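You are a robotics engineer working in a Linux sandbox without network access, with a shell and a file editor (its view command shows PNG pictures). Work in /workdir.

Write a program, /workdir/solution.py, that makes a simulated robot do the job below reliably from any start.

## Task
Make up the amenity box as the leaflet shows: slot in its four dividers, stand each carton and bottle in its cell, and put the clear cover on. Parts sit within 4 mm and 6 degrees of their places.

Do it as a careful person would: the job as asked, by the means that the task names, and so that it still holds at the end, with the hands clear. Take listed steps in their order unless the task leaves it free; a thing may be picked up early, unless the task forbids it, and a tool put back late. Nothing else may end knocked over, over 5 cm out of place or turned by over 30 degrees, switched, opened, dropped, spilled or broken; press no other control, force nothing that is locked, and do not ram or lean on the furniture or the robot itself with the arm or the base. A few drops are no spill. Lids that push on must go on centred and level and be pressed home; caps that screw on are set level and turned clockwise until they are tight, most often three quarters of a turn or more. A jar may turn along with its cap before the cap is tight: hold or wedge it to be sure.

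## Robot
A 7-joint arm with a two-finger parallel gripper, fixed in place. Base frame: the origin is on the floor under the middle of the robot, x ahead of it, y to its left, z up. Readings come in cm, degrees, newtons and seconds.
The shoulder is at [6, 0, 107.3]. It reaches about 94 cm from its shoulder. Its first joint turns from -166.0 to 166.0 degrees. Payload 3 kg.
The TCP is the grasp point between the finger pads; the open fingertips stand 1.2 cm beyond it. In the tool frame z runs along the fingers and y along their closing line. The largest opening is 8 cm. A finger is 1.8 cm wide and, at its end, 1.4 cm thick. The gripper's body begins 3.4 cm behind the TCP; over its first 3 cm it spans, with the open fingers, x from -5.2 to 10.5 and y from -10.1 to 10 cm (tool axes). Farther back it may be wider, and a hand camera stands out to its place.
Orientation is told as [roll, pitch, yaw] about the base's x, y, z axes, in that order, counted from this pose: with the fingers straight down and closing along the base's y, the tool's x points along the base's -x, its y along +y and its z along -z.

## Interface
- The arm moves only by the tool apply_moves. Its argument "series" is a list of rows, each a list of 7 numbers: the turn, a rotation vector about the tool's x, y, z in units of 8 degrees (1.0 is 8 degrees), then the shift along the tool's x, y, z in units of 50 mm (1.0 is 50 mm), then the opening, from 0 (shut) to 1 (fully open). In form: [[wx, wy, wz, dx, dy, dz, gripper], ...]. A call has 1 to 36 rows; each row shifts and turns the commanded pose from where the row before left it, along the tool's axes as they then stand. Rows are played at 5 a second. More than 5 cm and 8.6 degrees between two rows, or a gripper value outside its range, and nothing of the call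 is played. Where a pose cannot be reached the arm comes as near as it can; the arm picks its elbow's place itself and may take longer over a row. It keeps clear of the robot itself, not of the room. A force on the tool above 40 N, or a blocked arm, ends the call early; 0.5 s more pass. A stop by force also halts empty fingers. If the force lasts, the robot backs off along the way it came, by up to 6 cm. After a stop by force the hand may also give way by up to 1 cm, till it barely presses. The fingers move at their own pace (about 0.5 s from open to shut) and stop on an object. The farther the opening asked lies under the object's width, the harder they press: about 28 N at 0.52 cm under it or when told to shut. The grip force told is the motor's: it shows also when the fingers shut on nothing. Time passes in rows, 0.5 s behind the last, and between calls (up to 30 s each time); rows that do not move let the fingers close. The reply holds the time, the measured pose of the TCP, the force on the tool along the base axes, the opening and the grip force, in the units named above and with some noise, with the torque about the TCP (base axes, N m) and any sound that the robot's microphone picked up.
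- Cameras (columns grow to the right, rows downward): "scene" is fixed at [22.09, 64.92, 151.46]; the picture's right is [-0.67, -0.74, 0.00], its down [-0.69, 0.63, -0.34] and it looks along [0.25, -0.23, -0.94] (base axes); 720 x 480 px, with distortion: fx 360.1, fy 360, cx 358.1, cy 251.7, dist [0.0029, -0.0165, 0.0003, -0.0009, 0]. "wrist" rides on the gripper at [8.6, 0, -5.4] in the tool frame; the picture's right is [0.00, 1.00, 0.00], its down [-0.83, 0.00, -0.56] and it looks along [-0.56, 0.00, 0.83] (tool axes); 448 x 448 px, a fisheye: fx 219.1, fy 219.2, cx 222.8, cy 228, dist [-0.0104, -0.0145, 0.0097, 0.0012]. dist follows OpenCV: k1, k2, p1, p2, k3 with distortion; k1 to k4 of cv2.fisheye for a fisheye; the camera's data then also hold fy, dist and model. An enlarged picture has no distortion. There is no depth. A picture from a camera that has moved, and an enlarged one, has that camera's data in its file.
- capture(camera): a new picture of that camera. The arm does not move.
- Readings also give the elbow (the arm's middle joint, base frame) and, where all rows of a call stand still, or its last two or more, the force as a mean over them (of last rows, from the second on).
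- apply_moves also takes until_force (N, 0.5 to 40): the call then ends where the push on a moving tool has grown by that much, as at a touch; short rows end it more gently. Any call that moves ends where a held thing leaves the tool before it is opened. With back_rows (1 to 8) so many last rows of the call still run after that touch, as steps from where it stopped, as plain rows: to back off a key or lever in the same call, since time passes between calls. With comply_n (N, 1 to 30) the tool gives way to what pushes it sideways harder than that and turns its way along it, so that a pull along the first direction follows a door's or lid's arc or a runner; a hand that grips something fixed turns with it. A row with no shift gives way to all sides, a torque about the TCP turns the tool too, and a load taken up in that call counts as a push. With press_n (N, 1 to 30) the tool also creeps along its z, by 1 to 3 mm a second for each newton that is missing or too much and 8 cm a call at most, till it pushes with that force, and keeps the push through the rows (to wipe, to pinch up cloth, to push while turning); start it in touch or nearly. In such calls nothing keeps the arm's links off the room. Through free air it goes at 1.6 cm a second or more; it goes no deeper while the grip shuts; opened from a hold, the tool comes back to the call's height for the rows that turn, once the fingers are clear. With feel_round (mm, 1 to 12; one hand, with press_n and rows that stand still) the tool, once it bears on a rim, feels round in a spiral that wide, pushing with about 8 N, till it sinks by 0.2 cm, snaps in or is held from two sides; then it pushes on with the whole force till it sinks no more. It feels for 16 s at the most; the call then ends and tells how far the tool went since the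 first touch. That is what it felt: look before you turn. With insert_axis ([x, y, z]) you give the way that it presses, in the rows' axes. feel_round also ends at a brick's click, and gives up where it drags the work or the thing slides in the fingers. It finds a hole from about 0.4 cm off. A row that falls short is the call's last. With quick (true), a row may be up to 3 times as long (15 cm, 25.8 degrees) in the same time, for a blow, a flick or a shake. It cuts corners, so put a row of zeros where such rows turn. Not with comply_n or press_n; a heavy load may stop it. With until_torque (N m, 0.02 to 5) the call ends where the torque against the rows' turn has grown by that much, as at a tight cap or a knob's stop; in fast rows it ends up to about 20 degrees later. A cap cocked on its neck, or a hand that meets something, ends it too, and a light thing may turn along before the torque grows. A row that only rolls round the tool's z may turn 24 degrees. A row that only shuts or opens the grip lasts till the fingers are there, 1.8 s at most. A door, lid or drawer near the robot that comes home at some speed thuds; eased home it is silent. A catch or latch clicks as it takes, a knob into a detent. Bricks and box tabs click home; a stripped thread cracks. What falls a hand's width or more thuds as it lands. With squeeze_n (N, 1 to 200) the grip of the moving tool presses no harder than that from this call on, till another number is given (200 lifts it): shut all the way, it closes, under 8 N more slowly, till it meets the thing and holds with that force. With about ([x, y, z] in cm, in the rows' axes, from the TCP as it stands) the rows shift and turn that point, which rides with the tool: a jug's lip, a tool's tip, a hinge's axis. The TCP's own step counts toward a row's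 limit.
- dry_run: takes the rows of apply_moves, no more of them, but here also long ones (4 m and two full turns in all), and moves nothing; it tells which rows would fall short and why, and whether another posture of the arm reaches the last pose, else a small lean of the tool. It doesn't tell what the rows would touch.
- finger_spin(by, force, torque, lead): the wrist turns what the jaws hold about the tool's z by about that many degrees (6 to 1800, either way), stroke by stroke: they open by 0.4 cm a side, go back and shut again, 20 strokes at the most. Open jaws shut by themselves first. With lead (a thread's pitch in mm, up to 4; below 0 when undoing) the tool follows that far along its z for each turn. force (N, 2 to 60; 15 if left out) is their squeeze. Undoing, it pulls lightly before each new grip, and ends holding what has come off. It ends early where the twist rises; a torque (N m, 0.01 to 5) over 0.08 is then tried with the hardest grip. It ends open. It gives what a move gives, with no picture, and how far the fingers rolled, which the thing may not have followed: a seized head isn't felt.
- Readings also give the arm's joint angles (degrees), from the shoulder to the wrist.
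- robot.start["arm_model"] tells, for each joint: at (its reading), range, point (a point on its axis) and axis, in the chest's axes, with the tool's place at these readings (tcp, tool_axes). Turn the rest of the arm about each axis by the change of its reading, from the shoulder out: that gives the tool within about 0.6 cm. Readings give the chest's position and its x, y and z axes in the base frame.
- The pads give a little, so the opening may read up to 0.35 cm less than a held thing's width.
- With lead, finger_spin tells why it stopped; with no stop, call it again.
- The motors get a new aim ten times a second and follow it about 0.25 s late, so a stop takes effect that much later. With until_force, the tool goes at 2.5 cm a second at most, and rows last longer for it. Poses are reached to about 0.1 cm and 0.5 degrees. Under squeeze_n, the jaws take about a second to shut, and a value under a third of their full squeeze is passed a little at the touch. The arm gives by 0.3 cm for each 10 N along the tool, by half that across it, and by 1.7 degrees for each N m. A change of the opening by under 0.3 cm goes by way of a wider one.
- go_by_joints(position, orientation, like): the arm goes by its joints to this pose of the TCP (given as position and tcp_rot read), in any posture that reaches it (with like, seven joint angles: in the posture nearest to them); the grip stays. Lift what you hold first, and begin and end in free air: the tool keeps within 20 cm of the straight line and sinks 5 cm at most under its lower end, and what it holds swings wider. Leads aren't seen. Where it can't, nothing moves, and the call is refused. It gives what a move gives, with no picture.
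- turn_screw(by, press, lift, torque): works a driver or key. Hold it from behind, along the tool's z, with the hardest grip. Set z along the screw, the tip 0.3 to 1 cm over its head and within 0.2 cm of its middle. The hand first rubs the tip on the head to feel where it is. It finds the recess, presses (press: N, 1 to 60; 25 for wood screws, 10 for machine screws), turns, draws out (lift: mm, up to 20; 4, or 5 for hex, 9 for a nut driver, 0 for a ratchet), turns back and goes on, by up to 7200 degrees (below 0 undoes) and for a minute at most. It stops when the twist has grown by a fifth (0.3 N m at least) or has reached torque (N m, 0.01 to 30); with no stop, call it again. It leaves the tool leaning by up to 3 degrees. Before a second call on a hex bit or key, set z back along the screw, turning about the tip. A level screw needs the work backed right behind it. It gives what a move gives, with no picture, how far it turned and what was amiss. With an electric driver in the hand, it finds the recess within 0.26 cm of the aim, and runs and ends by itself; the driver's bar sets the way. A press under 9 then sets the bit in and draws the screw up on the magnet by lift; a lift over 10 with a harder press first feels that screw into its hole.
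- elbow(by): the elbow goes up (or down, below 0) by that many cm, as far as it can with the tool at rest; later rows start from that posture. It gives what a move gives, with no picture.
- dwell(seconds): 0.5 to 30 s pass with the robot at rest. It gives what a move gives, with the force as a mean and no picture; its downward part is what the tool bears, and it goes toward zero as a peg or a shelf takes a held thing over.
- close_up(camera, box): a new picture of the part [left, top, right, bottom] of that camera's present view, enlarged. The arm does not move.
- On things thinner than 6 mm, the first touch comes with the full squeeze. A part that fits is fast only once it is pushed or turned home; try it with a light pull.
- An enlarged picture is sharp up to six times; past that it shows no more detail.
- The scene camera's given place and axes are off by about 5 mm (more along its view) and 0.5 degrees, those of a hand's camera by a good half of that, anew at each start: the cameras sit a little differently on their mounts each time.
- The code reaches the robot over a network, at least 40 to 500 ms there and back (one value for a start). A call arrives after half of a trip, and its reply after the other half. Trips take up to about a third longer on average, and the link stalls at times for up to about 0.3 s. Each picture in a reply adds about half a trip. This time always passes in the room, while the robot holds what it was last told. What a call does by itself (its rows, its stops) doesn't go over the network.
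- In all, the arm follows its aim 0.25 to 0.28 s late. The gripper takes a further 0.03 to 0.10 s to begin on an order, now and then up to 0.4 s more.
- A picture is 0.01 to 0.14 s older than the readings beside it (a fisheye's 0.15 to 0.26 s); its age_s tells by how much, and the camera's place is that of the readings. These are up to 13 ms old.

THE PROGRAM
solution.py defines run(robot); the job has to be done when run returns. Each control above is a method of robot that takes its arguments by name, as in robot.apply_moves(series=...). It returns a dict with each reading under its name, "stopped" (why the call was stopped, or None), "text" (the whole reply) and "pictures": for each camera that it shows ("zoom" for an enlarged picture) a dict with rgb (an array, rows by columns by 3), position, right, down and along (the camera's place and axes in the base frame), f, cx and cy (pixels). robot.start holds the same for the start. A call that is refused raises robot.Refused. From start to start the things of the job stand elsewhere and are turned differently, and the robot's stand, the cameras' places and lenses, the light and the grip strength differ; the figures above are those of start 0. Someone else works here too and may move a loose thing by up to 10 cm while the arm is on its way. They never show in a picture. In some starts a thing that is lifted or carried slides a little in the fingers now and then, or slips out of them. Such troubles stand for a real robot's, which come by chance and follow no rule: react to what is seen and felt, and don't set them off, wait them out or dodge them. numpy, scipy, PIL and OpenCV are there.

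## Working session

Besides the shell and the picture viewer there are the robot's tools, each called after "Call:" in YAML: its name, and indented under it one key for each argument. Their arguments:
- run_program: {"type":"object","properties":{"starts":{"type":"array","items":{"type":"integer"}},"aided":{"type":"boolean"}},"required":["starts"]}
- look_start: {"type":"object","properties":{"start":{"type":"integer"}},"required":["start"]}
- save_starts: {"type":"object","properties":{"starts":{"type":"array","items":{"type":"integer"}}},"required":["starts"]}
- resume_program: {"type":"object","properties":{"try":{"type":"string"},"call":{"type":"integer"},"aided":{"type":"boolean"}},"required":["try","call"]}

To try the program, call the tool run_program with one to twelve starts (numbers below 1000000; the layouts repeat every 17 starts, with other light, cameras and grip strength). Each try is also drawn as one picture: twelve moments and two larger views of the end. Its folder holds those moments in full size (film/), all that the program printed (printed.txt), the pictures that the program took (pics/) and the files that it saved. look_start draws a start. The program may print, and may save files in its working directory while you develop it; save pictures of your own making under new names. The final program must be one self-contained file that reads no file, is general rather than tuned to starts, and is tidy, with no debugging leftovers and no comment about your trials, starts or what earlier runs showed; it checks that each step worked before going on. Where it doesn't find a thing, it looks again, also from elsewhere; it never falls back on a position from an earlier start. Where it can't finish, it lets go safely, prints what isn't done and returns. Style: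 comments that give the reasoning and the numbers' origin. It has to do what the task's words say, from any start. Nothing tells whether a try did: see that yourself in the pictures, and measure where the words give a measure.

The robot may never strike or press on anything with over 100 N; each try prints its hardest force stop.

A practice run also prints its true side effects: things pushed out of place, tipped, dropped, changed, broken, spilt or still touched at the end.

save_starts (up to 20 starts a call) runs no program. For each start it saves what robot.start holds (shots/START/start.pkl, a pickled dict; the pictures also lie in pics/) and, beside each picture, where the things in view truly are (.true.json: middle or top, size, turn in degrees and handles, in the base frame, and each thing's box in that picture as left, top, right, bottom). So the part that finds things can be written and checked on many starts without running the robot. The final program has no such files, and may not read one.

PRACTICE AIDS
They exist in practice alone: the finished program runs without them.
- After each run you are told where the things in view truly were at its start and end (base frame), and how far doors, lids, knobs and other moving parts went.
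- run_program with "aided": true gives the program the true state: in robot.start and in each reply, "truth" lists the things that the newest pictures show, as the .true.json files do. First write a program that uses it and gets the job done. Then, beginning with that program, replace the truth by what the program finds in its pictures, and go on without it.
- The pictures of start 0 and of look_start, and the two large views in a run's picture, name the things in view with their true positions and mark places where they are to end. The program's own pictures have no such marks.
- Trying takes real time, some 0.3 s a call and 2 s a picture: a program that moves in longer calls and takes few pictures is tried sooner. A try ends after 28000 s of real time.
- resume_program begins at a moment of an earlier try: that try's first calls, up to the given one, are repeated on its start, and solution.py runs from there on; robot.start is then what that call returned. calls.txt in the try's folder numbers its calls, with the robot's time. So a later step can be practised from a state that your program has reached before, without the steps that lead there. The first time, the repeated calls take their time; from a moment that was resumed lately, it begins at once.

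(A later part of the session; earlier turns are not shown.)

```bash
cd /workdir && sed -n 1000,1370p solution.py
```

```text
SURVEY_RADIUS, SURVEY_HEIGHT = 62.0, 36.0
CARRY_HEIGHT = 8.0  # 1 cm over the tallest part but the cover's knob, wherever it may have been moved to
EDGE_ROOM = 12.0  # to keep between a part and the dresser's front edge: a bottle that falls rolls up to 9 cm


def raised(T, by):
    return shift(z=by) @ T


def footing(T):
    """The level frame at T's origin, in which a thing on the ground slides and turns."""
    along = T[:3, 0] if abs(T[2, 0]) < 0.7 else T[:3, 1]
    return pose(T[:3, 3]) @ turn(Z, heading(along))


class Eye:
    """The wrist camera."""

    def __init__(self, robot, arm):
        self.robot, self.arm, self.mount = robot, arm, Mount()
        self.lens = View(robot.start["pictures"]["wrist"], self.mount)
        self.seat = inverse(arm.at) @ self.lens.told

    def view(self, picture):
        view = View(picture, self.mount, opening=self.arm.opening)
        view.hand = view.told @ inverse(self.seat)
        self.arm.correct(view.hand)
        return view

    def wide(self):
        return self.view(self.robot.capture(camera="wrist")["pictures"]["wrist"])

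    def close(self, points):
        """An enlarged picture of the space between the points, as far as it shows inside the lens's disc."""
        points = np.asarray(points)
        points = np.linspace(points[:, None], points[None], 12).reshape(-1, 3)
        points = apply(inverse(self.arm.at @ self.seat @ self.mount.fix), points)
        shown = points[:, 1] < 0.9 * points[:, 2]  # the hand's body hides all from 40 degrees under the camera's axis
        pixels = self.lens.pixels(points[shown] if shown.any() else points)
        low, high = np.clip([pixels.min(0) - 10, pixels.max(0) + 10], 30, self.lens.size - 30)
        grow = np.maximum(0, 50 - (high - low)) / 2
        box = [float(v) for v in (*(low - grow), *(high + grow))]
        return self.view(self.robot.close_up(camera="wrist", box=box)["pictures"]["zoom"])


class Bench:
    def __init__(self, robot):
        self.robot, self.arm = robot, Arm(robot)
        self.eye = Eye(robot, self.arm)
        self.leaflet, self.box, self.rack = fixtures()
        self.parts = parts()
        self.ground = DRESSER_HEIGHT
        self.top = None  # the dresser's top: its middle with y toward the wall, and its half length and depth
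        self.load = None  # the part in the hand, and its pose in the tool's frame

    # What stands where.

    def standing(self, but=()):
        skip = [*but, *(self.load or ())[:1]]
        return [t for t in (self.leaflet, self.box, self.rack, *self.parts)
                if not (t.lost or t in skip or t.holder and t.holder.lost)]

    def screens(self, *but):
        """What may hide a thing from the camera."""
        load = [(self.load[0].shape, self.arm.at @ self.load[1])] if self.load and self.load[0] not in but else []
        return [(t.shape, t.pose) for t in self.standing(but)] + load

    def members(self, thing):
        """The thing and the cartons that were seen in it, each with its pose in the thing's frame.
        They are looked for as one, since a full box shows too little of its own edges and colour."""
        cartons = [(p, P) for p, P in self.contents(thing, np.eye(4)) if p.packed and p.shape in CARTONS]
        return [(thing, np.eye(4)), *cartons]

    def outfit(self, thing, T):
        """What to fit for the thing if it is at T, and what may hide that."""
        members, contents = dict(self.members(thing)), dict(self.contents(thing, T))
        return (Group([(t.shape, P) for t, P in members.items()]),
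                self.screens(thing, *contents) + [(p.shape, P) for p, P in contents.items() if p not in members])

    def looks(self, thing, views, T):
        """From 0 to 1, how well the colours of the thing's members show if it is at T."""
        members, screens = [(t, T @ P) for t, P in self.members(thing)], self.outfit(thing, T)[1]
        return np.mean([t.looks(views, P, screens + [(u.shape, Q) for u, Q in members if u is not t])
                        for t, P in members])

    def solids(self, *but):
        return [(LEAFLET_BULK if t is self.leaflet else t.shape.hulls, t.pose) for t in self.standing(but)]

    def obstacles(self, *but):
        """The things, the dresser and the wall."""
        solids = self.solids(*but)
        if self.top is None:
            return Obstacles(solids + [(block(400, 400, (-9, 0))[None], shift(z=self.ground))])
        T, (length, depth) = self.top
        return Obstacles(solids + [(np.array([block(2 * length + 2, 2 * depth + 2, (-80, 0)),
                                              block(400, (depth, depth + 20), (-80, 150))]), T)])

    def on_dresser(self, shape, T, margin):
        top, half = self.top
        return (np.abs(apply(inverse(top) @ T, shape.corners)[..., :2]) < np.subtract(half, margin)).all((-2, -1))

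    def overhang(self, points):
        """How far the points are into the strip along the dresser's front edge."""
        top, (_, depth) = self.top
        return np.maximum(0, EDGE_ROOM - depth - apply(inverse(top), points)[..., 1])

    def contents(self, thing, T):
        """The parts that stand in the thing, and their poses if it is at T."""
        return [(p, T @ inverse(thing.pose) @ p.pose) for p in self.parts if p.holder is thing]

    def move(self, thing, T):
        """Notes the thing's new pose; the parts that stand in it go along."""
        for part, moved in self.contents(thing, T):
            part.pose = moved
        thing.pose, thing.lost = T, False

    # The way.

    def bodies(self):
        """The blocks of the hand and of its load, each with its pose in the tool's frame."""
        hand = hand_blocks(max(self.arm.opening, self.arm.grip * FULL_OPENING)), np.eye(4)
        return [hand, (self.load[0].shape.hulls, self.load[1])] if self.load else [hand]

    def travel_height(self, hand):
        """The least height of the TCP for moving across, with the hand turned as given."""
        corners = np.concatenate([apply(T, spread(*b.T)) for blocks, T in self.bodies() for b in blocks])
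        return self.ground + CARRY_HEIGHT - (corners @ hand[2, :3]).min()

    def route(self, goal):
        """Up, across and down to the goal: as low as is clear, and drawn in where the leaflet is near.
        A load is carried back from the dresser's edge if it can be."""
        arm, obstacles, bodies = self.arm, self.obstacles(), self.bodies()
        lowest = max(map(self.travel_height, (arm.at, goal)))
        places = np.array([arm.at[:3, 3], goal[:3, 3]])
        detours = [(pull, -pull * unit((places - arm.shoulder) * [1, 1, 0])) for pull in (0, 4, 9, 16)]
        if self.load and gap(arm.at, goal)[0] > EDGE_ROOM:
            middles = apply(np.array([arm.at, goal]) @ self.load[1], [self.load[0].shape.middle])
            detours.append((-3, self.overhang(middles) * self.top[0][:3, 1]))
        for rise, (_, asides) in sorted(itertools.product((0, 2.5, 6, 12, 22), detours), key=lambda o: o[0] + o[1][0]):
            ends = [raised(T, max(0, lowest + rise - T[2, 3])) for T in (arm.at, goal)]
            inner = pose(asides) @ ends
            across = arm.swing(*inner)
            if asides.any():
                across = arm.swing(ends[0], inner[0]) + across + arm.swing(inner[1], ends[1])
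            way = np.reshape(across[:-1], (-1, 4, 4))  # its ends are given, however narrow
            if arm.reaches(way).all() and all((obstacles.gaps(blocks, way @ T) > 0.8).all() for blocks, T in bodies):
                # Each corner comes twice: the arm lags, and would cut it without that pause.
                return [ends[0], ends[0], *across, ends[1], goal]
        raise Trouble("there is no clear way for the hand")

    def go(self, goal):
        if not self.arm.follow(self.route(goal), rest=2):
            raise Trouble(f"the move was stopped: {self.arm.reply['stopped']}")

    def go_to_look(self, position, yaw, lean=(0, 0, 0)):
        """Goes there, but drawn in toward the robot as far as it takes to stay clear of the leaflet."""
        obstacles, inward = self.obstacles(), -unit((position - self.arm.shoulder) * [1, 1, 0])
        options = [tool_pose(position + pull * inward, yaw, lean) for pull in range(0, 25, 3)]
        clear = (T for T in options if obstacles.clearance(hand_blocks(FULL_OPENING), T, 2) > 1.2)
        self.go(next(filter(self.arm.reaches, clear), options[-1]))

    # Finding things.

    def judge(self, thing, views, T, slide=1.2):
        """How well edges and colours agree with the thing, once it has slid and swivelled to fit, and its pose then."""
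        group, screens = self.outfit(thing, T)
        T, share = fit(views, group, T, (slide, slide, 0, 0, 0, thing.swivel(T, slide)), screens, footing(T))
        return share * self.looks(thing, views, T), T

    def find(self, thing, plan, views):
        """The best (agreement, pose) among the plan's candidates that stand clear of the other things."""
        obstacles = self.obstacles(thing)

        def ways(T):
            # Colours may not tell a thing's ends apart, and the cover has the wall's: only its knob's place is sure.
            if thing.place is None and thing.pose is not None:  # the box and the rack are not turned end for end
                yaws = [180 * (gap(T, thing.pose)[1] > 90)]
            else:
                yaws = range(0, thing.period or 1, 5 if thing.shape is COVER else 180)
            middle = pose(apply(T, thing.shape.middle))
            turned = [middle @ turn(Z, yaw) @ inverse(middle) @ T for yaw in yaws]
            clear = [W for W in turned if (self.top is None or self.on_dresser(thing.shape, W, (-20, -5)))
                     and obstacles.clearance(thing.shape.hulls, W) > -0.8]
            return sorted(clear, key=lambda W: -thing.looks(views, W))[:12]

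        tops = [(p.colours, apply(P, p.marks[0][1][1::2])) for p, P in self.members(thing)[1:]]
        guesses = filter(None, (ways(T) for _, T in itertools.islice(plan.candidates(thing, tops), 200)))
        found = [self.judge(thing, views, T) for guess in itertools.islice(guesses, 4) for T in guess]
        return max(found, key=lambda f: f[0], default=(0.0, None))

    def first_bearing(self):
        """Where the box or a long carton shows best in the first pictures."""
        views = [View(self.robot.start["pictures"]["scene"], Mount()), self.eye.wide()]
        plan = Plan(views, [*self.arm.shoulder[:2], self.ground], 90)
        marked = [self.box] + [p for p in self.parts if p.shape is DENTAL]
        found = [c for thing in marked for c in itertools.islice(plan.candidates(thing), 1)]
        return self.arm.polar((max(found, key=lambda c: c[0])[1] if found else self.arm.at)[:3, 3])[1]

    def overview(self, bearing):
        """A wide and an enlarged picture from high up."""
        self.go(tool_pose(self.arm.around(SURVEY_RADIUS, bearing, self.ground + SURVEY_HEIGHT), bearing))
        field = [self.arm.around(r, bearing + d, self.ground) for r in (54, 95) for d in (-17, 17)]
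        return self.eye.wide(), self.eye.close(field)

    def find_box(self):
        """Looks where the first pictures point, then farther and farther round."""
        first = self.first_bearing()
        for bearing in first + np.array([0, 30, -30, 65, -65, 100, -100, 140, -140]):
            if abs(bearing) < 150:
                wide, close = self.overview(bearing)
                self.eye.mount.balance([close])
                plan = Plan([wide], self.arm.around(72, bearing, self.ground), 45)
                agreement, T = self.find(self.box, plan, [close, wide])
                if agreement > 0.3:
                    self.move(self.box, T)
                    return
        raise Trouble("the box is nowhere to be seen")

    def outline_dresser(self, plan):
        """The smallest rectangle round the wood-coloured ground; the wall stands along its far side."""
        strips = plan.layer(("wood",), 0) > 0.55  # where things crowd, only narrow strips join its parts
        wood = ndimage.binary_opening(strips, iterations=3)
        labels, _ = ndimage.label(ndimage.binary_dilation(strips, iterations=12))
        patch = wood & (labels == np.argmax(np.bincount(labels[wood])))
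        middle, sides, yaw = cv2.minAreaRect(plan.points[patch][:, :2].astype(np.float32))
        T = shift(*middle, self.ground) @ turn(Z, yaw + 90 * (sides[0] < sides[1]))
        if apply(inverse(T), self.arm.shoulder)[1] > 0:
            T = T @ turn(Z, 180)
        self.top = T, (max(sides) / 2, min(sides) / 2)

    def calibrate(self):
        """Measures how the camera sits on the hand, and the box's pose with the dresser's height. Spinning the
        hand tells the camera's sideways error from the box's, and leaning it does the same for the height."""
        arm, T, views = self.arm, self.box.pose, []
        radius, bearing = arm.polar(T[:3, 3])
        stops = (-85, 4, 16, 0), (0, 8, 13, -25), (0, 3, 16, 0), (85, 4, 16, 0), (180, 6, 16, 20)
        for spin, back, height, pitch in stops:
            self.go_to_look(arm.around(radius - back, bearing, self.ground + height), bearing + spin, pitch * Y)
            views.append(self.eye.close(apply(T, BOX.corners)))
        # Only the ribs and the partition tell the box's front from its back.
        ways = [[fit([v], BOX, T @ turn(Z, yaw), (1.3, 1.3, 0.8, 0, 0, 3)) for v in views] for yaw in (0, 180)]
        fits = max(ways, key=lambda way: sum(share for _, share in way))
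        if np.mean([share for _, share in fits]) < 0.5:
            raise Trouble("the box does not show clearly")
        T = fits[0][0]

        def misses(x):
            seen = [inverse(v.pose @ twist(x[4:])) @ T @ twist([*x[:3], 0, 0, x[3]]) for v in views]
            return np.concatenate([(apply(S, BOX.corners) - apply(inverse(v.pose) @ F, BOX.corners)).ravel()
                                   for S, v, (F, _) in zip(seen, views, fits)] + [x[4:7] * 0.1, x[7:] * 10])

        x = least_squares(misses, np.zeros(10), loss="soft_l1", f_scale=0.1).x
        T, self.eye.mount.fix = T @ twist([*x[:3], 0, 0, x[3]]), self.eye.mount.fix @ twist(x[4:])
        for reach, blurs in ((0.4, (0.1, 0.05)), (0.2, (0.04, 0.02)), (0.2, (0.02,))):
            x, _ = adjust([Track(v, BOX, T, reach) for v in views],
                          lambda x: [inverse(v.pose @ twist(x[6:])) @ T @ twist(x[:6]) for v in views],
                          [1, 1, 1, 0, 0, 0.05, 0.5, 0.5, 0.5, 0.01, 0.01, 0.01], blurs)
            T, self.eye.mount.fix = T @ twist(x[:6]), self.eye.mount.fix @ twist(x[6:])
        self.box.pose, self.ground = T, T[2, 3]

    def survey(self):
        """Finds everything. The parts lie within 40 degrees of the box, and each shows from two or three stops."""
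        self.find_box()
        bearing = self.arm.polar(self.box.pose[:3, 3])[1]
        wides, closes = zip(*[self.overview(bearing + d) for d in (36, 18, 0, -18, -36)])
        self.eye.mount.balance(closes)
        plan = Plan(wides, self.box.pose[:3, 3], 55)
        self.outline_dresser(plan)
        if not (self.spot(self.leaflet, plan, closes) and self.spot(self.box, plan, closes)):
            raise Trouble("the leaflet or the box does not show")
        self.calibrate()
        plan = Plan(wides, self.box.pose[:3, 3], 55)  # again, with the camera's true place and the dresser's height
        self.outline_dresser(plan)
        for thing in (self.leaflet, self.rack, *self.parts[:3:-1]):
            self.spot(thing, plan, closes)

    def spot(self, thing, plan, views):
        """Notes where the thing is, if it shows well enough."""
        agreement, T = self.find(thing, plan, views)
        if agreement < 0.29:  # a thing that is there scores 0.4 or more, unless it is half hidden
            return False
        self.move(thing, T)
        if thing.shape is FULL_RACK:  # from here on the dividers are things of their own
            thing.shape = RACK
            for divider, place in zip(self.parts, IN_RACK):
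                divider.pose, divider.holder, divider.lost = T @ place, thing, False
        return True

    def evidence(self, part, views):
        top, (length, depth) = self.top
        known = [(t.shape, t.pose, () if t.shape in (LEAFLET, COVER) else t.colours) for t in self.standing([part])]
        return Evidence(views, [(Shape([block(2 * length, 2 * depth, (-5, 0))], pitch=50), top, ("wood",)), *known])

    def locate(self, part, views, centre, radius):
        """Notes where a part is that may lie in any way within radius of the centre, if it shows well enough."""
        shape, screens, obstacles = part.shape, self.screens(part), self.obstacles(part)

        def refined(T, sway):
            turns = np.degrees(sway / shape.lever) * [1, 1, bool(part.period)]
            return fit(views, shape, T, (*[0.7 * sway] * 3, *turns), screens, T @ shift(*shape.core))

        def flat(T):
            up = max(np.r_[T[:3, :3].T, -T[:3, :3].T], key=lambda axis: axis[2])
            level = part.grounded(turn(unit(np.cross(up, Z)), angle(up, Z)) @ T)
            T = shift(*apply(T, shape.core)[:2], self.ground) @ level
            spans = (0.5, 0.5, 0, 0, 0, part.swivel(T, 0.5))
            return fit(views, shape, T, spans, screens, footing(T @ shift(*shape.core)))[0]

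        def freed(T):
            """Hidden edges leave a fit free to slide into other things: this is the least move back out of them."""
            moves = spread(*[np.linspace(-0.6, 0.6, 7)] * 3)
            gaps = obstacles.gaps(shape.hulls[:1] if len(shape.blocks) else shape.hulls, pose(moves) @ T, 0)
            return shift(*moves[np.argmin(np.linalg.norm(moves, axis=1) - 4 * np.minimum(gaps + 0.05, 0))]) @ T

        def best(ways):
            # Most falls end flat on the dresser; with half the freedoms, such a pose may fit a little worse and win.
            options = [option for way in ways for option in ((1, way), (1.15, flat(way)))]
            return max(((bonus * support(views, shape, T, screens), T) for bonus, T in options), key=lambda o: o[0])

        candidates = self.evidence(part, views).candidates(part, centre, radius)
        guesses = [refined(T, 0.55) for _, T in itertools.islice(candidates, 12)]
        agreements = [share * np.sqrt(part.looks(views, T, screens)) for T, share in guesses]
        if max(agreements) < 0.25:  # a part that is there scores about 0.4 or more
            return False
        least = max(0.25, 0.6 * max(agreements))
        _, T = best(T for (T, _), agreement in zip(guesses, agreements) if agreement >= least)
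        pieces, T = best(refined(way, 0.4)[0] for way in part.lookalikes(T))
        if pieces < 15:  # in the open even a short divider has over 30, and a chance likeness next to none
            return False
        part.holder = None
        self.move(part, freed(T if part.period else T @ turn(Z, heading(T[2]))))  # a round part with its x axis up
        for place in part.alike(self.box.pose @ part.place):
            if np.abs(apply(place, shape.corners) - apply(T, shape.corners)).max() < 0.4:  # it fell into its place
                part.pose, part.holder = place, self.box
        return True

    def look_for(self, thing, T, radius):
        """Looks for the thing within radius of T, from four sides and some 30 degrees off the vertical, and if it is
        lost also from straight above, down into the cells. Notes where it is. False if it does not show."""
        centre, corners = np.r_[apply(T, thing.shape.middle)[:2], self.ground], apply(T, thing.shape.corners)
        field = centre + circle(radius + thing.shape.size.max() / 3, 0)
        height = 22 if thing.lost else max(22, corners[:, 2].max() - self.ground + 9)
        bearing, views = self.arm.polar(centre)[1], []
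        stops = [(-80, 7), (0, 7), (80, 7), (170, 7)] + [(80, -self.eye.seat[0, 3])] * thing.lost
        for spin, back in sorted(stops, reverse=bool(self.arm.spin(self.arm.at) > 45)):
            self.go_to_look(centre - back * turn(Z, bearing + spin)[:3, 0] + height * Z, bearing + spin)
            views.append(self.eye.close(field if thing.lost else np.r_[field, corners]))
        if thing in self.parts:
            return self.locate(thing, views, centre, radius + 6)
        return self.spot(thing, Plan(views, centre, radius + 6), views)

    def search(self, thing):
        """Looks for a thing that is not where it was: 12 cm round there, then over the whole dresser."""
        if thing.pose is not None and self.look_for(thing, thing.pose, 12):
            return
        centre = self.box.pose[:3, 3]
        wides, closes = zip(*[self.overview(self.arm.polar(centre)[1] + d) for d in (-45, -27, -9, 9, 27, 45)])
        if thing in self.parts:
            guesses = [T for score, T in self.evidence(thing, closes).candidates(thing, centre, 65) if score > 0.03]
            for _ in range(3):
                if guesses and self.look_for(thing, guesses[0], 8):
                    return
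                guesses = [T for T in guesses if gap(T, guesses[0])[0] > 10]
        elif self.spot(thing, Plan(wides, centre, 65), closes):
            return
        raise Trouble(f"the {thing.name} is nowhere to be seen")


# ----------------------------------------------------------------------------------------------
# Choosing a grasp that suits both where a part is and where it is to go.
# ----------------------------------------------------------------------------------------------
```

```bash
cd /workdir && sed -n 1370,1770p solution.py
```

```text
# ----------------------------------------------------------------------------------------------

LET_GO = 0.8  # how much the jaws open to let go
# A finger is too thick for the gap beside a carton, so a carton is let go once it is well inside its cell,
# and slides the rest of the way: this far at the most.
MAX_SLIDE = 1.8
MAX_BERTH = 81.0  # from the shoulder: as far as the fingers reach pointing straight down
FRICTION = 0.5  # of a part on the dresser: the most pull that it took to slide one, over the press on it
HAND_CORNERS = np.concatenate([spread(*b.T) for b in hand_blocks(0)])

# tool: the tool's pose in the part's frame. span, width: the most and the least that the part may measure between
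# the pads, which differ if they meet it askew. thin: the fingertips have to feel for what the part lies on.
Grasp = collections.namedtuple("Grasp", "tool span width thin cost")
# A place to put a part: in the box, in the rack, or (with no holder) on the dresser.
Berth = collections.namedtuple("Berth", "cost pose holder")
Move = collections.namedtuple("Move", "part grasp opening berth")


@contextlib.contextmanager
def supposing(things, **state):
    """Changes what is known of the things while a plan is tried out."""
    before = [dict(vars(t)) for t in things]
    for thing in things:
        vars(thing).update(state)
    try:
        yield
    finally:
        for thing, was in zip(things, before):
            vars(thing).update(was)


def withdrawn(T, by):
    """The tool's pose T moved up along its pads."""
    return pose(by * unit(Z - T[:3, 1] * T[2, 1])) @ T


def dip(pitch):
    """How far the fingers' lowest corner lies under the TCP, with the hand pitched."""
    return TIP * np.cos(np.radians(pitch)) + 0.9 * abs(np.sin(np.radians(pitch)))


def holds(shape):
    """Where a shape can be held: a frame with z toward the hand and y the jaws' closing line, the shape's
    width there, how far the fingers have room below the frame, and a cost."""
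    if shape.cylinders:
        room = 1.4 if shape is BOTTLE else 1.7  # the bottle's rounded shoulder begins 1.5 cm under its top
        for yaw in range(0, 360, 15):  # by the cap or knob; the camera sees past the cover only if that hangs crosswise
            cost = 3 * abs(np.cos(np.radians(yaw))) * (shape is COVER)
            yield turn(Z, yaw) @ shift(z=shape.high[2]), 2 * shape.cylinders[-1][0], room, cost
        if shape is BOTTLE:  # from the side, with the pads over its axis: across its body or its cap, or end to end
            (body, _, _), (cap, _, length) = shape.cylinders
            ways = (2.7, 0, 2 * body, 0.1), (5.5, 0, 2 * cap, 0.8), (length / 2, 90, length, 3)
            for yaw, (z, spin, width, cost), side in itertools.product(range(0, 360, 15), ways, (0, 180)):
                yield turn(Z, yaw) @ shift(0.6, 0, z) @ turn(Y, 90) @ turn(Z, spin + side), width, 0.6 + body, cost
        return
    low, high = shape.blocks[0]
    for up, across in itertools.product((X, Y, Z, -X, -Y, -Z), repeat=2):
        axes = np.c_[np.cross(across, up), across, up]
        length, width, height = (high - low) @ np.abs(axes)
        if not across @ up and width < FULL_OPENING - 1.5:
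            end = max(length / 2 - (0.6 if shape is SHORT else 1.2), 0)  # the pads stay on it, or nearly
            for offset in {s * min(step, end) for step in np.arange(0, 10, 1.5) for s in (1, -1)}:
                unseen = length / 2 + offset > 10.8  # its end would lie past the camera's view
                cost = np.hypot(offset, max(0, height - 5) / 2) / 3 + width / 2 + 2 * unseen
                yield pose(shape.core, axes) @ shift(offset, 0, height / 2), width, height, cost


def only_pads_touch(shape, grasp):
    """Not the hand's body, nor a finger a rib or the bottle's shoulder, even if the hand lands 2.5 mm off."""
    hand = hand_blocks(grasp.span + 0.4) + block(0.5, 0, 0.5)
    return Obstacles([(shape.hulls, np.eye(4))]).clearance(hand, grasp.tool, 0.1) > 0


@functools.lru_cache(maxsize=None)
def square_grasps(shape):
    """The pads lie flat on the part, and the hand may pitch in the plane between them. The fingertips reach
    1.5 cm down the part, the height of the pads, or 1.1 where the hand has to stay higher."""
    stances = [(1.5, 0), (1.1, 0)] + [(1.5 + p / 300, s * p) for p in (10, 20, 30, 37, 45, 53, 60) for s in (1, -1)]
    grasps = []
    for (top, width, height, cost), (depth, pitch) in itertools.product(holds(shape), stances):
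        tool = top @ tool_pose(max(TIP - depth, dip(pitch) + 0.12 - height) * Z, 0, pitch * Y)
        grasps.append(Grasp(tool, width, width, height < 1, cost + (depth < 1.5)))
    return [grasp for grasp in grasps if only_pads_touch(shape, grasp)]


def uprightness(hands):
    """For each pose of the hand, the cosine of its lean, and the height of its lowest corner."""
    return -hands[..., 2, 2], hands[..., 2, 3] + (hands[..., 2, :3] @ HAND_CORNERS.T).min(-1)


def turning_tools(part, rank, rest):
    """The tool's best few poses for taking the part from a rest of that rank, so as to set it down in a better one."""
    grasps = square_grasps(part.shape)
    tools = np.array([grasp.tool for grasp in grasps])
    down, lowest = uprightness(np.array([rest, *[T for other, T in part.rests() if other < rank]])[:, None] @ tools)
    ease = down * (lowest > -0.1)
    return tools[np.argsort([grasp.cost / 30 for grasp in grasps] - np.minimum(ease[0], ease[1:].max(0)))[:6]]


def random_tools(part, count):
    """Poses of the tool in the part's frame: from above, leaning by up to 40 degrees each way, the pads inside it."""
    low, high = part.shape.blocks[0]
    yaws = heading(footing(part.pose)[:3, 0]) + 90 * rng.integers(4, size=count)
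    yaws += rng.uniform(-45, 45, count) * rng.integers(2, size=count)
    leans = rng.uniform(-40, 40, (count, 3)) * (rng.random((count, 3)) < [0.6, 0.6, 0])
    turns = Rotation.from_rotvec(yaws[:, None] * Z, degrees=True) * Rotation.from_rotvec(leans, degrees=True)
    axes = part.pose[:3, :3].T @ turns.as_matrix() @ DOWN
    return pose(rng.uniform(low, high, (count, 3)) - rng.random((count, 1)) * axes[:, :, 2], axes)


def rough_grasps(shape, tools):
    """For a block that is too far off or too hemmed in to be taken squarely: those of the tool's poses in which
    the pads would meet opposite faces of it. The jaws then either turn it square or hold it askew."""
    half, every = np.diff(shape.blocks[0], axis=0)[0] / 2, np.arange(len(tools))
    axes, places = tools[:, :3, :3], tools[:, :3, 3] - shape.core
    # Lines from pad to pad, kept 2 mm inside their outline; the first and last to meet the block give the contacts.
    pad = spread(np.linspace(-0.7, 0.7, 6), [0], np.linspace(-0.5, TIP - 0.2, 7))
    starts = places[:, None] + pad @ axes.transpose(0, 2, 1)
    way = axes[:, :, 1] + 1e-9
    t0, t1 = ((limit - starts) / way[:, None] for limit in (-half, half))
    enter, leave = np.minimum(t0, t1).max(2), np.maximum(t0, t1).min(2)
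    hit = enter < leave
    first, last = np.where(hit, enter, 99).argmin(1), np.where(hit, leave, -99).argmax(1)
    enter, leave = enter[every, first], leave[every, last]
    chords = starts[every, last] - starts[every, first] + (leave - enter)[:, None] * way
    askew = np.degrees(np.arccos(np.minimum(1, (np.abs(way) * (np.abs(chords) > 1.7 * half)).max(1))))
    places += (enter + leave)[:, None] / 2 * way
    costs = askew / 5 + 3 * (1 - hit.mean(1)) + np.linalg.norm(places, axis=1) / 3
    spans, width = leave - enter + 0.2, 2 * half.min()
    return [Grasp(pose(places[i] + shape.core, axes[i]), spans[i], width, width < 1, costs[i])
            for i in np.flatnonzero((hit.sum(1) > 3) & (askew < 60) & (spans < FULL_OPENING - 1.3))]


class Planner(Bench):
    spoilt = ()  # poses of the hand at which something went wrong

    def strain(self, hands, slide=0.0):
        """For each pose of the hand, a cost for leaning and for nearing the arm's limits there or over it. It is
        infinite beyond those, more than slide deep in the dresser, and where the wrist would come down to the
        dresser: with a lean over 72 degrees, or the fingers pointing more outward than down."""
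        arm, (down, lowest) = self.arm, uprightness(hands)
        outward = (hands[..., :2, 2] * unit(hands[..., :2, 3] - arm.shoulder[:2])).sum(-1)
        lean = np.degrees(np.arccos(np.clip(down, -1, 1)))
        # The lean's cost grows faster than the lean, so that a regrasp's right angle is shared between its two ends.
        cost = (lean / 30 + (lean / 36) ** 2 + ((arm.spin(hands) - np.mean(SPIN_RANGE)) / 140) ** 4
                + np.maximum(0, arm.stretch(hands) - MAX_STRETCH + 2) / 2)
        for T in self.spoilt:  # within about 1 cm and 6 degrees
            cost = cost + 4 * (np.abs(hands - T) < [0.1, 0.1, 0.1, 1.0]).all((-2, -1))
        allowed = (lean < 72) & (outward < down + 0.02) & (lowest + slide > self.ground)
        return np.where(allowed & arm.reaches(hands) & arm.reaches(raised(hands, 8)), cost, np.inf)

    def room(self, obstacles, T, opening):
        """The hand's clearance on the way down to T; the last 2 mm are left to the sense of touch."""
        return obstacles.clearance(hand_blocks(opening), [withdrawn(T, z) for z in (0.2, 1.5, 4, 7)])

    def slide_for(self, obstacles, T, width, most):
        """How far over T the hand has to let go so as to touch nothing; infinite if that is more than most."""
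        for slide in np.arange(0, most + 0.01, 0.15):
            if obstacles.clearance(hand_blocks(width + LET_GO), raised(T, slide), 0.2) > 0.1:
                return slide if self.room(obstacles, raised(T, slide), width + LET_GO) > 0.1 else np.inf
        return np.inf

    def takes(self, part, options, least=0.2, count=500):
        """Up to count (cost, grasp, opening) with which the hand gets round the part where it is, with the least
        clearance given, cheapest first."""
        obstacles, takes = self.obstacles(part), []
        loose = Obstacles(self.solids(part, self.box, self.rack))
        hands = part.pose @ np.reshape([grasp.tool for grasp in options], (-1, 4, 4))
        costs = self.strain(hands) + [grasp.cost for grasp in options]
        for i in np.argsort(costs)[:np.isfinite(costs).sum()]:
            grasp = options[i]
            if obstacles.clearance(hand_blocks(grasp.span + 0.7), withdrawn(hands[i], 0.2), 0.2) < least:
                continue
            if grasp.span > grasp.width:  # a rough grasp has yet to show that the jaws close on nothing else
                jaws = block(1.8, grasp.span, (-0.6, TIP))[None]
                if not (only_pads_touch(part.shape, grasp) and loose.clearance(jaws, hands[i]) > 0.1):
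                    continue
            for tightness, play in enumerate((1.8, 1.2, 0.7)):
                opening = min(grasp.span + play, FULL_OPENING)
                room = self.room(obstacles, hands[i], opening)
                if room > least:
                    takes.append((costs[i] + tightness + 2 * max(0, 0.9 - room), grasp, opening))
                    break
            if len(takes) == count:
                break
        return sorted(takes, key=lambda take: take[0])

    def rough_takes(self, part):
        """As takes, by rough grasps. They are drawn at random, and then again round the best so far."""
        obstacles, takes = self.obstacles(part), []
        for _ in range(4):
            if takes:
                noise = rng.normal(0, [0.5, 0, 0.25, 0.05, 0.08, 0.08], (2000, 6))
                tools = np.array([grasp.tool for _, grasp, _ in takes[:30]])
                tools = tools[rng.integers(len(tools), size=len(noise))]
                tools = tools @ pose(noise[:, :3], Rotation.from_rotvec(noise[:, 3:]).as_matrix())
            else:
                tools = random_tools(part, 200000)
            hands = part.pose @ tools
            sunk = self.ground + 0.02 - uprightness(hands)[1]
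            hands[:, 2, 3] += np.maximum(sunk, 0)
            hands = hands[(sunk < 1.5) & np.isfinite(self.strain(hands))]
            # The hand's body rules out most of them, and is quickly tested: it does not change with the opening.
            clear = [some[obstacles.gaps(hand_blocks(0)[:-4], raised(some, 0.2), 0.2) > 0.1]
                     for some in np.array_split(hands, 100) if len(some)]
            grasps = rough_grasps(part.shape, inverse(part.pose) @ np.concatenate([hands[:0], *clear])[:10000])
            takes = sorted(takes + self.takes(part, grasps, 0.1, 60), key=lambda take: take[0])
        return takes

    def choose(self, part, takes, berths):
        """The cheapest Move, or None. The costs only add up, so a pair is dropped as soon as it cannot win."""
        obstacles, best, least = self.obstacles(part), None, np.inf
        poses, prices = np.array([berth.pose for berth in berths]), np.array([berth.cost for berth in berths])
        for taking, grasp, opening in takes if berths else ():
            hands, most = poses @ grasp.tool, 0.3 if grasp.span == grasp.width else 1.0
            costs = taking + prices + self.strain(hands, most)
            for i in np.argsort(costs)[:40]:
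                if costs[i] >= least:
                    break
                slide = MAX_SLIDE if berths[i].holder is self.box else most
                cost = costs[i] + 1.5 * self.slide_for(obstacles, hands[i], grasp.span, slide)
                if cost < least:
                    best, least = Move(part, grasp, opening, berths[i]), cost
        return best

    def places(self, part):
        """The part's place in the box, each way round that looks the same."""
        return [Berth(0, T, self.box) for T in part.alike(self.box.pose @ part.place)]

    def berths(self, part, rests, reserved=()):
        """Where the part can wait as in one of the (regrasps, pose) rests: in the rack's clips if it is thin enough,
        or on the dresser, well within reach and with room round it. reserved: more solids to stay clear of."""
        top, (length, depth) = self.top
        grid = top @ pose(spread(np.arange(-length, length, 2), np.arange(-depth, depth, 1.5), [0]))
        grid = grid[self.arm.polar(grid[:, :3, 3])[0] < MAX_BERTH]
        berths = []
        if self.box.lost:  # it has been moved by up to 10 cm
            reserved = [*reserved, (BOX.hulls[:1] + block(20, 20, (0, 6)), self.box.pose)]
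        for (rank, rest), holder in itertools.product(rests, (self.rack, None)):
            corners = apply(rest, part.shape.corners)
            length, width, height = np.ptp(corners, axis=0)
            if holder and width < 1 and not holder.lost:
                spots = holder.pose @ (IN_RACK[:2] if length > FULL_OPENING else CLIPS)
            elif not holder and height < 12 * width:  # it stands as long as it is set down within 5 degrees
                spots = np.concatenate([grid @ turn(Z, yaw) for yaw in range(0, 180, 15)])
                spots = spots[self.on_dresser(part.shape, spots @ rest, 2)]
            else:
                continue
            bulks = [(b if len(b) < 3 else np.array([[b.min((0, 1)), b.max((0, 1))]]), T)
                     for b, T in self.solids(part, holder)]
            obstacles = Obstacles([*bulks, *reserved])
            room = 8 + obstacles.gaps(np.array([[corners.min(0) - 8, corners.max(0) + 8]]), spots, 2)
            # The fingers want 2.5 cm of room, and a leaning hand all it can get. A clip has to be hit to 1 mm.
            way, radius = np.linalg.norm(spots[:, :3, 3] - part.pose[:3, 3], axis=1), self.arm.polar(spots[:, :3, 3])[0]
            costs = (3 + 4 * bool(holder) + way / 10 + np.maximum(0, radius - 75) / 2 + self.overhang(spots[:, :3, 3]) / 3
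                     + 3 * np.maximum(0, 2.5 - room) + rank * (7 - room / 3))
            drawn = np.argsort(costs + rng.exponential(6, len(costs)))  # mostly cheap ones, but from all over
            drawn = drawn[room[drawn] > 1.1][:600]
            poses = np.concatenate([spots[drawn] @ turn(Z, yaw) @ rest for yaw in (0, 180)])
            costs = np.tile(costs[drawn], 2)
            if rank and len(poses):  # it will have to be turned from there
                hands = (poses[:, None] @ turning_tools(part, rank, rest)).reshape(-1, 4, 4)
                strain = np.where(obstacles.gaps(hand_blocks(0)[:-4], hands) > 0.8, self.strain(hands, 0.3), np.inf)
                costs += np.minimum(strain.reshape(len(poses), -1).min(1) / 2, 12)
            berths += [Berth(cost, T, holder) for cost, T in zip(costs, poses)]
        return berths

    def plan(self, part, stops=3, reserved=(), takes=None):
        """The first Move on a way into the box by as few stops as will do, and that many at the most; or None.
        With solids to get out of the way of, it is a move to a stop."""
        takes = takes or self.takes(part, square_grasps(part.shape))
        # In the hand a long divider shows only edge on, so the fit along its slots rests on its being taken up level.
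        unsure = part.shape in (PLAIN, GROOVED) and abs(part.pose[2, 0]) > 0.03
        if not (reserved or unsure) and (move := self.choose(part, takes, self.places(part))):
            return move
        for later in range(stops if takes else 0):
            berths = self.berths(part, [rest for rest in part.rests() if rest[0] <= later], reserved)
            for _ in range(4):
                if not (move := self.choose(part, takes, berths)):
                    break
                with supposing([part], pose=move.berth.pose, holder=None):
                    if (reserved and not later) or self.plan(part, later):
                        return move
                berths = [b for b in berths if not np.less(gap(b.pose, move.berth.pose), (6, 50)).all()]
        return None

    def plan_fishing(self, part):
        """A Move that lifts the part out by a rough grasp and lays it, just as it is, where there is room."""
        if part.shape.cylinders:
            return None
        rest = part.pose[2, 2] < 0.9, part.grounded(part.pose)
        return self.choose(part, self.rough_takes(part), self.berths(part, [rest]))

    def slides(self, part):
        """The berths that the part can slide to in a straight line, and that are nearer or roomier; the best first."""
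        pulls = np.array([length * turn(Z, yaw)[:3, 0] for length in (3, 6, 9) for yaw in range(0, 360, 10)])
        poses = pose(pulls[:, None] * np.linspace(0, 1, 7)[:, None]) @ part.pose
        rooms = Obstacles(self.solids(part)).gaps(part.shape.hulls, poses, 6).reshape(len(pulls), -1)
        costs = np.maximum(self.arm.polar(poses[..., :3, 3])[0], 75) - rooms
        free = (rooms[:, 1:].min(1) > min(rooms[0, 0] - 0.05, 0.5)) & self.on_dresser(part.shape, poses[:, -1], 0.5)
        berths = [Berth(cost, T, None) for cost, T in zip(costs[free, -1], poses[free, -1]) if cost < costs[0, 0] - 1.5]
        return sorted(berths, key=lambda berth: berth.cost)

    def plan_sliding(self, part):
        """A Move that slides a block which cannot be taken where it is, with the shut fingertips pressed on its top.
        That counts as a grasp of no width."""
        if part.shape is BOTTLE or part.holder or np.abs(part.pose[2, :3]).max() < 0.99:
            return None
        middle = footing(part.pose @ shift(*part.shape.core))
        half = np.abs(inverse(middle) @ part.pose)[:3, :3] @ np.ptp(part.shape.blocks[0], axis=0) / 2
        spots = spread(*[np.linspace(-1, 1, 1 + 2 * int(size / 1.3)) * max(0, size - 1) for size in half[:2]], half[2:])
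        stances = [tool_pose(dip(pitch) * Z, yaw, pitch * Y) for yaw in range(0, 360, 20) for pitch in range(-45, 46, 15)]
        hands = (middle @ pose(spots)[:, None] @ stances).reshape(-1, 4, 4)
        hands = hands[Obstacles([(part.shape.hulls, part.pose)]).gaps(hand_blocks(0), raised(hands, 0.5)) > 0.45]
        takes = self.takes(part, [Grasp(inverse(part.pose) @ T, 0, 0, True, 0) for T in hands], count=len(hands))
        for berth in self.slides(part):
            # Press and pull together point at the dresser ahead of the fingertips; past the part's edge, it would tip.
            ahead = pose(FRICTION * 2 * half[2] * unit(berth.pose[:3, 3] - part.pose[:3, 3]))
            frame = inverse(middle) @ ahead @ part.pose
            steady = [take for take in takes if (np.abs(apply(frame @ take[1].tool, TIP * Z)) < half - 0.3)[:2].all()]
            if move := self.choose(part, steady, [berth]):
                return move
        return None

    def plan_way(self, solids, loose):
        """A Move that takes one of the loose parts out of the way of the solids, if any is in it."""
        room = Obstacles(solids).clearance
        for part in sorted(loose, key=lambda p: room(p.shape.hulls, p.pose)):
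            if room(part.shape.hulls, part.pose) < 0.5:
                # The only other slot that takes the grooved divider is its own.
                if move := self.plan(part, 0) if part.shape is GROOVED else self.plan(part, 2, solids):
                    return move
        return None

    def plan_clearing(self, part, planner):
        """A Move that clears the way for the one that the planner would make if no other loose part were near."""
        near = Obstacles([(part.shape.hulls, part.pose)]).clearance
        loose = [p for p in self.standing([part])
                 if p in self.parts and p.holder is not self.box and near(p.shape.hulls, p.pose, 12) < 12]
        with supposing(loose, lost=True):
            move = planner(part)
        return move and self.plan_way([(hand_blocks(move.opening), withdrawn(T @ move.grasp.tool, z))
                                       for T in (part.pose, move.berth.pose) for z in (0, 3)], loose)

    def plan_box_clearing(self):
        """A Move that clears the way for dragging the box, if it needs that."""
        loose = [p for p in self.standing() if p in self.parts and not p.holder]
        with supposing(loose, lost=True):
            drag = self.plan_dragging()
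        if not drag:
            return None
        goal, tool, opening = drag
        hands = [(hand_blocks(opening), T @ tool) for T in (self.box.pose, goal)]
        return self.plan_way([(BOX.hulls[:1], goal), *hands], loose)

    def next_move(self, part):
        if move := self.plan_box_clearing():
            return move
        for planner in (self.plan, self.plan_fishing, self.plan_sliding):
            if move := planner(part) or self.plan_clearing(part, planner):
                return move
        part.lost = True
        raise Trouble(f"there is no way to take hold of the {part.name}")

    def roomier_box(self):
        """The least shift and turn of the box that lets the hand pass the leaflet at each place still to be filled;
        None if it passes already, or if nothing near is free. The box stays within 4 cm and 15 degrees."""
        leaflet = Obstacles([(LEAFLET_BULK, self.leaflet.pose)])
        others = Obstacles(self.solids(self.box, *[p for p in self.parts if p.holder is self.box]))
        hands = [[p.place @ tool_pose((0, 0, p.shape.high[2] - 0.3), yaw) for yaw in (0, 180)]
                 for p in self.parts if not p.packed and p.shape in (PLAIN, GROOVED, DENTAL)]
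        moves = spread(np.arange(-3, 3.1, 0.5), np.arange(-4, 4.1, 0.5), np.arange(-15, 16, 5))
        costs = np.hypot(moves[:, 0], moves[:, 1]) + np.abs(moves[:, 2]) / 8
        for room in (0.8, 0.3):
            for x, y, yaw in moves[np.argsort(costs)]:
                T = self.box.pose @ shift(x, y) @ turn(Z, yaw)
                stays = not any((x, y, yaw))
                least = 0.3 if stays else 0.3 + room / 2
                if all(max(leaflet.clearance(hand_blocks(3), T @ H) for H in pair) > least for pair in hands):
                    if stays:
                        return None
                    if np.hypot(x, y) <= 4 and self.on_dresser(BOX, T, 1) and others.clearance(BOX.hulls[:1], T) > room:
                        return T
        return None

    def plan_dragging(self):
        """If the box needs more room: where to, and the tool's pose on one of its long walls with the jaws' opening."""
        goal = self.roomier_box()
        if goal is None:
            return None
        contents = [p for p in self.parts if p.holder is self.box]
        obstacles = self.obstacles(self.box, *contents)
        inside = Obstacles([(p.shape.hulls, p.pose) for p in contents] + [(BOX.hulls[:2], self.box.pose)])
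        tools = [tool_pose((x, side * (INNER_Y + WALL / 2), RIM - 0.3), yaw)
                 for x in (0, -1.5, 1, -6.5, 4.8) for side in (-1, 1) for yaw in (0, 180)]  # clear of the ribs
        for opening in (WALL + 1.4, WALL + 0.7):
            for tool in sorted(tools, key=lambda tool: self.strain(self.box.pose @ tool) + abs(tool[0, 3]) / 3):
                hands = self.box.pose @ tool, goal @ tool
                if (all(self.strain(T) < np.inf and self.room(obstacles, T, opening) > 0.3 for T in hands)
                        and self.room(inside, hands[0], opening) > 0.2):
                    return goal, tool, opening
```

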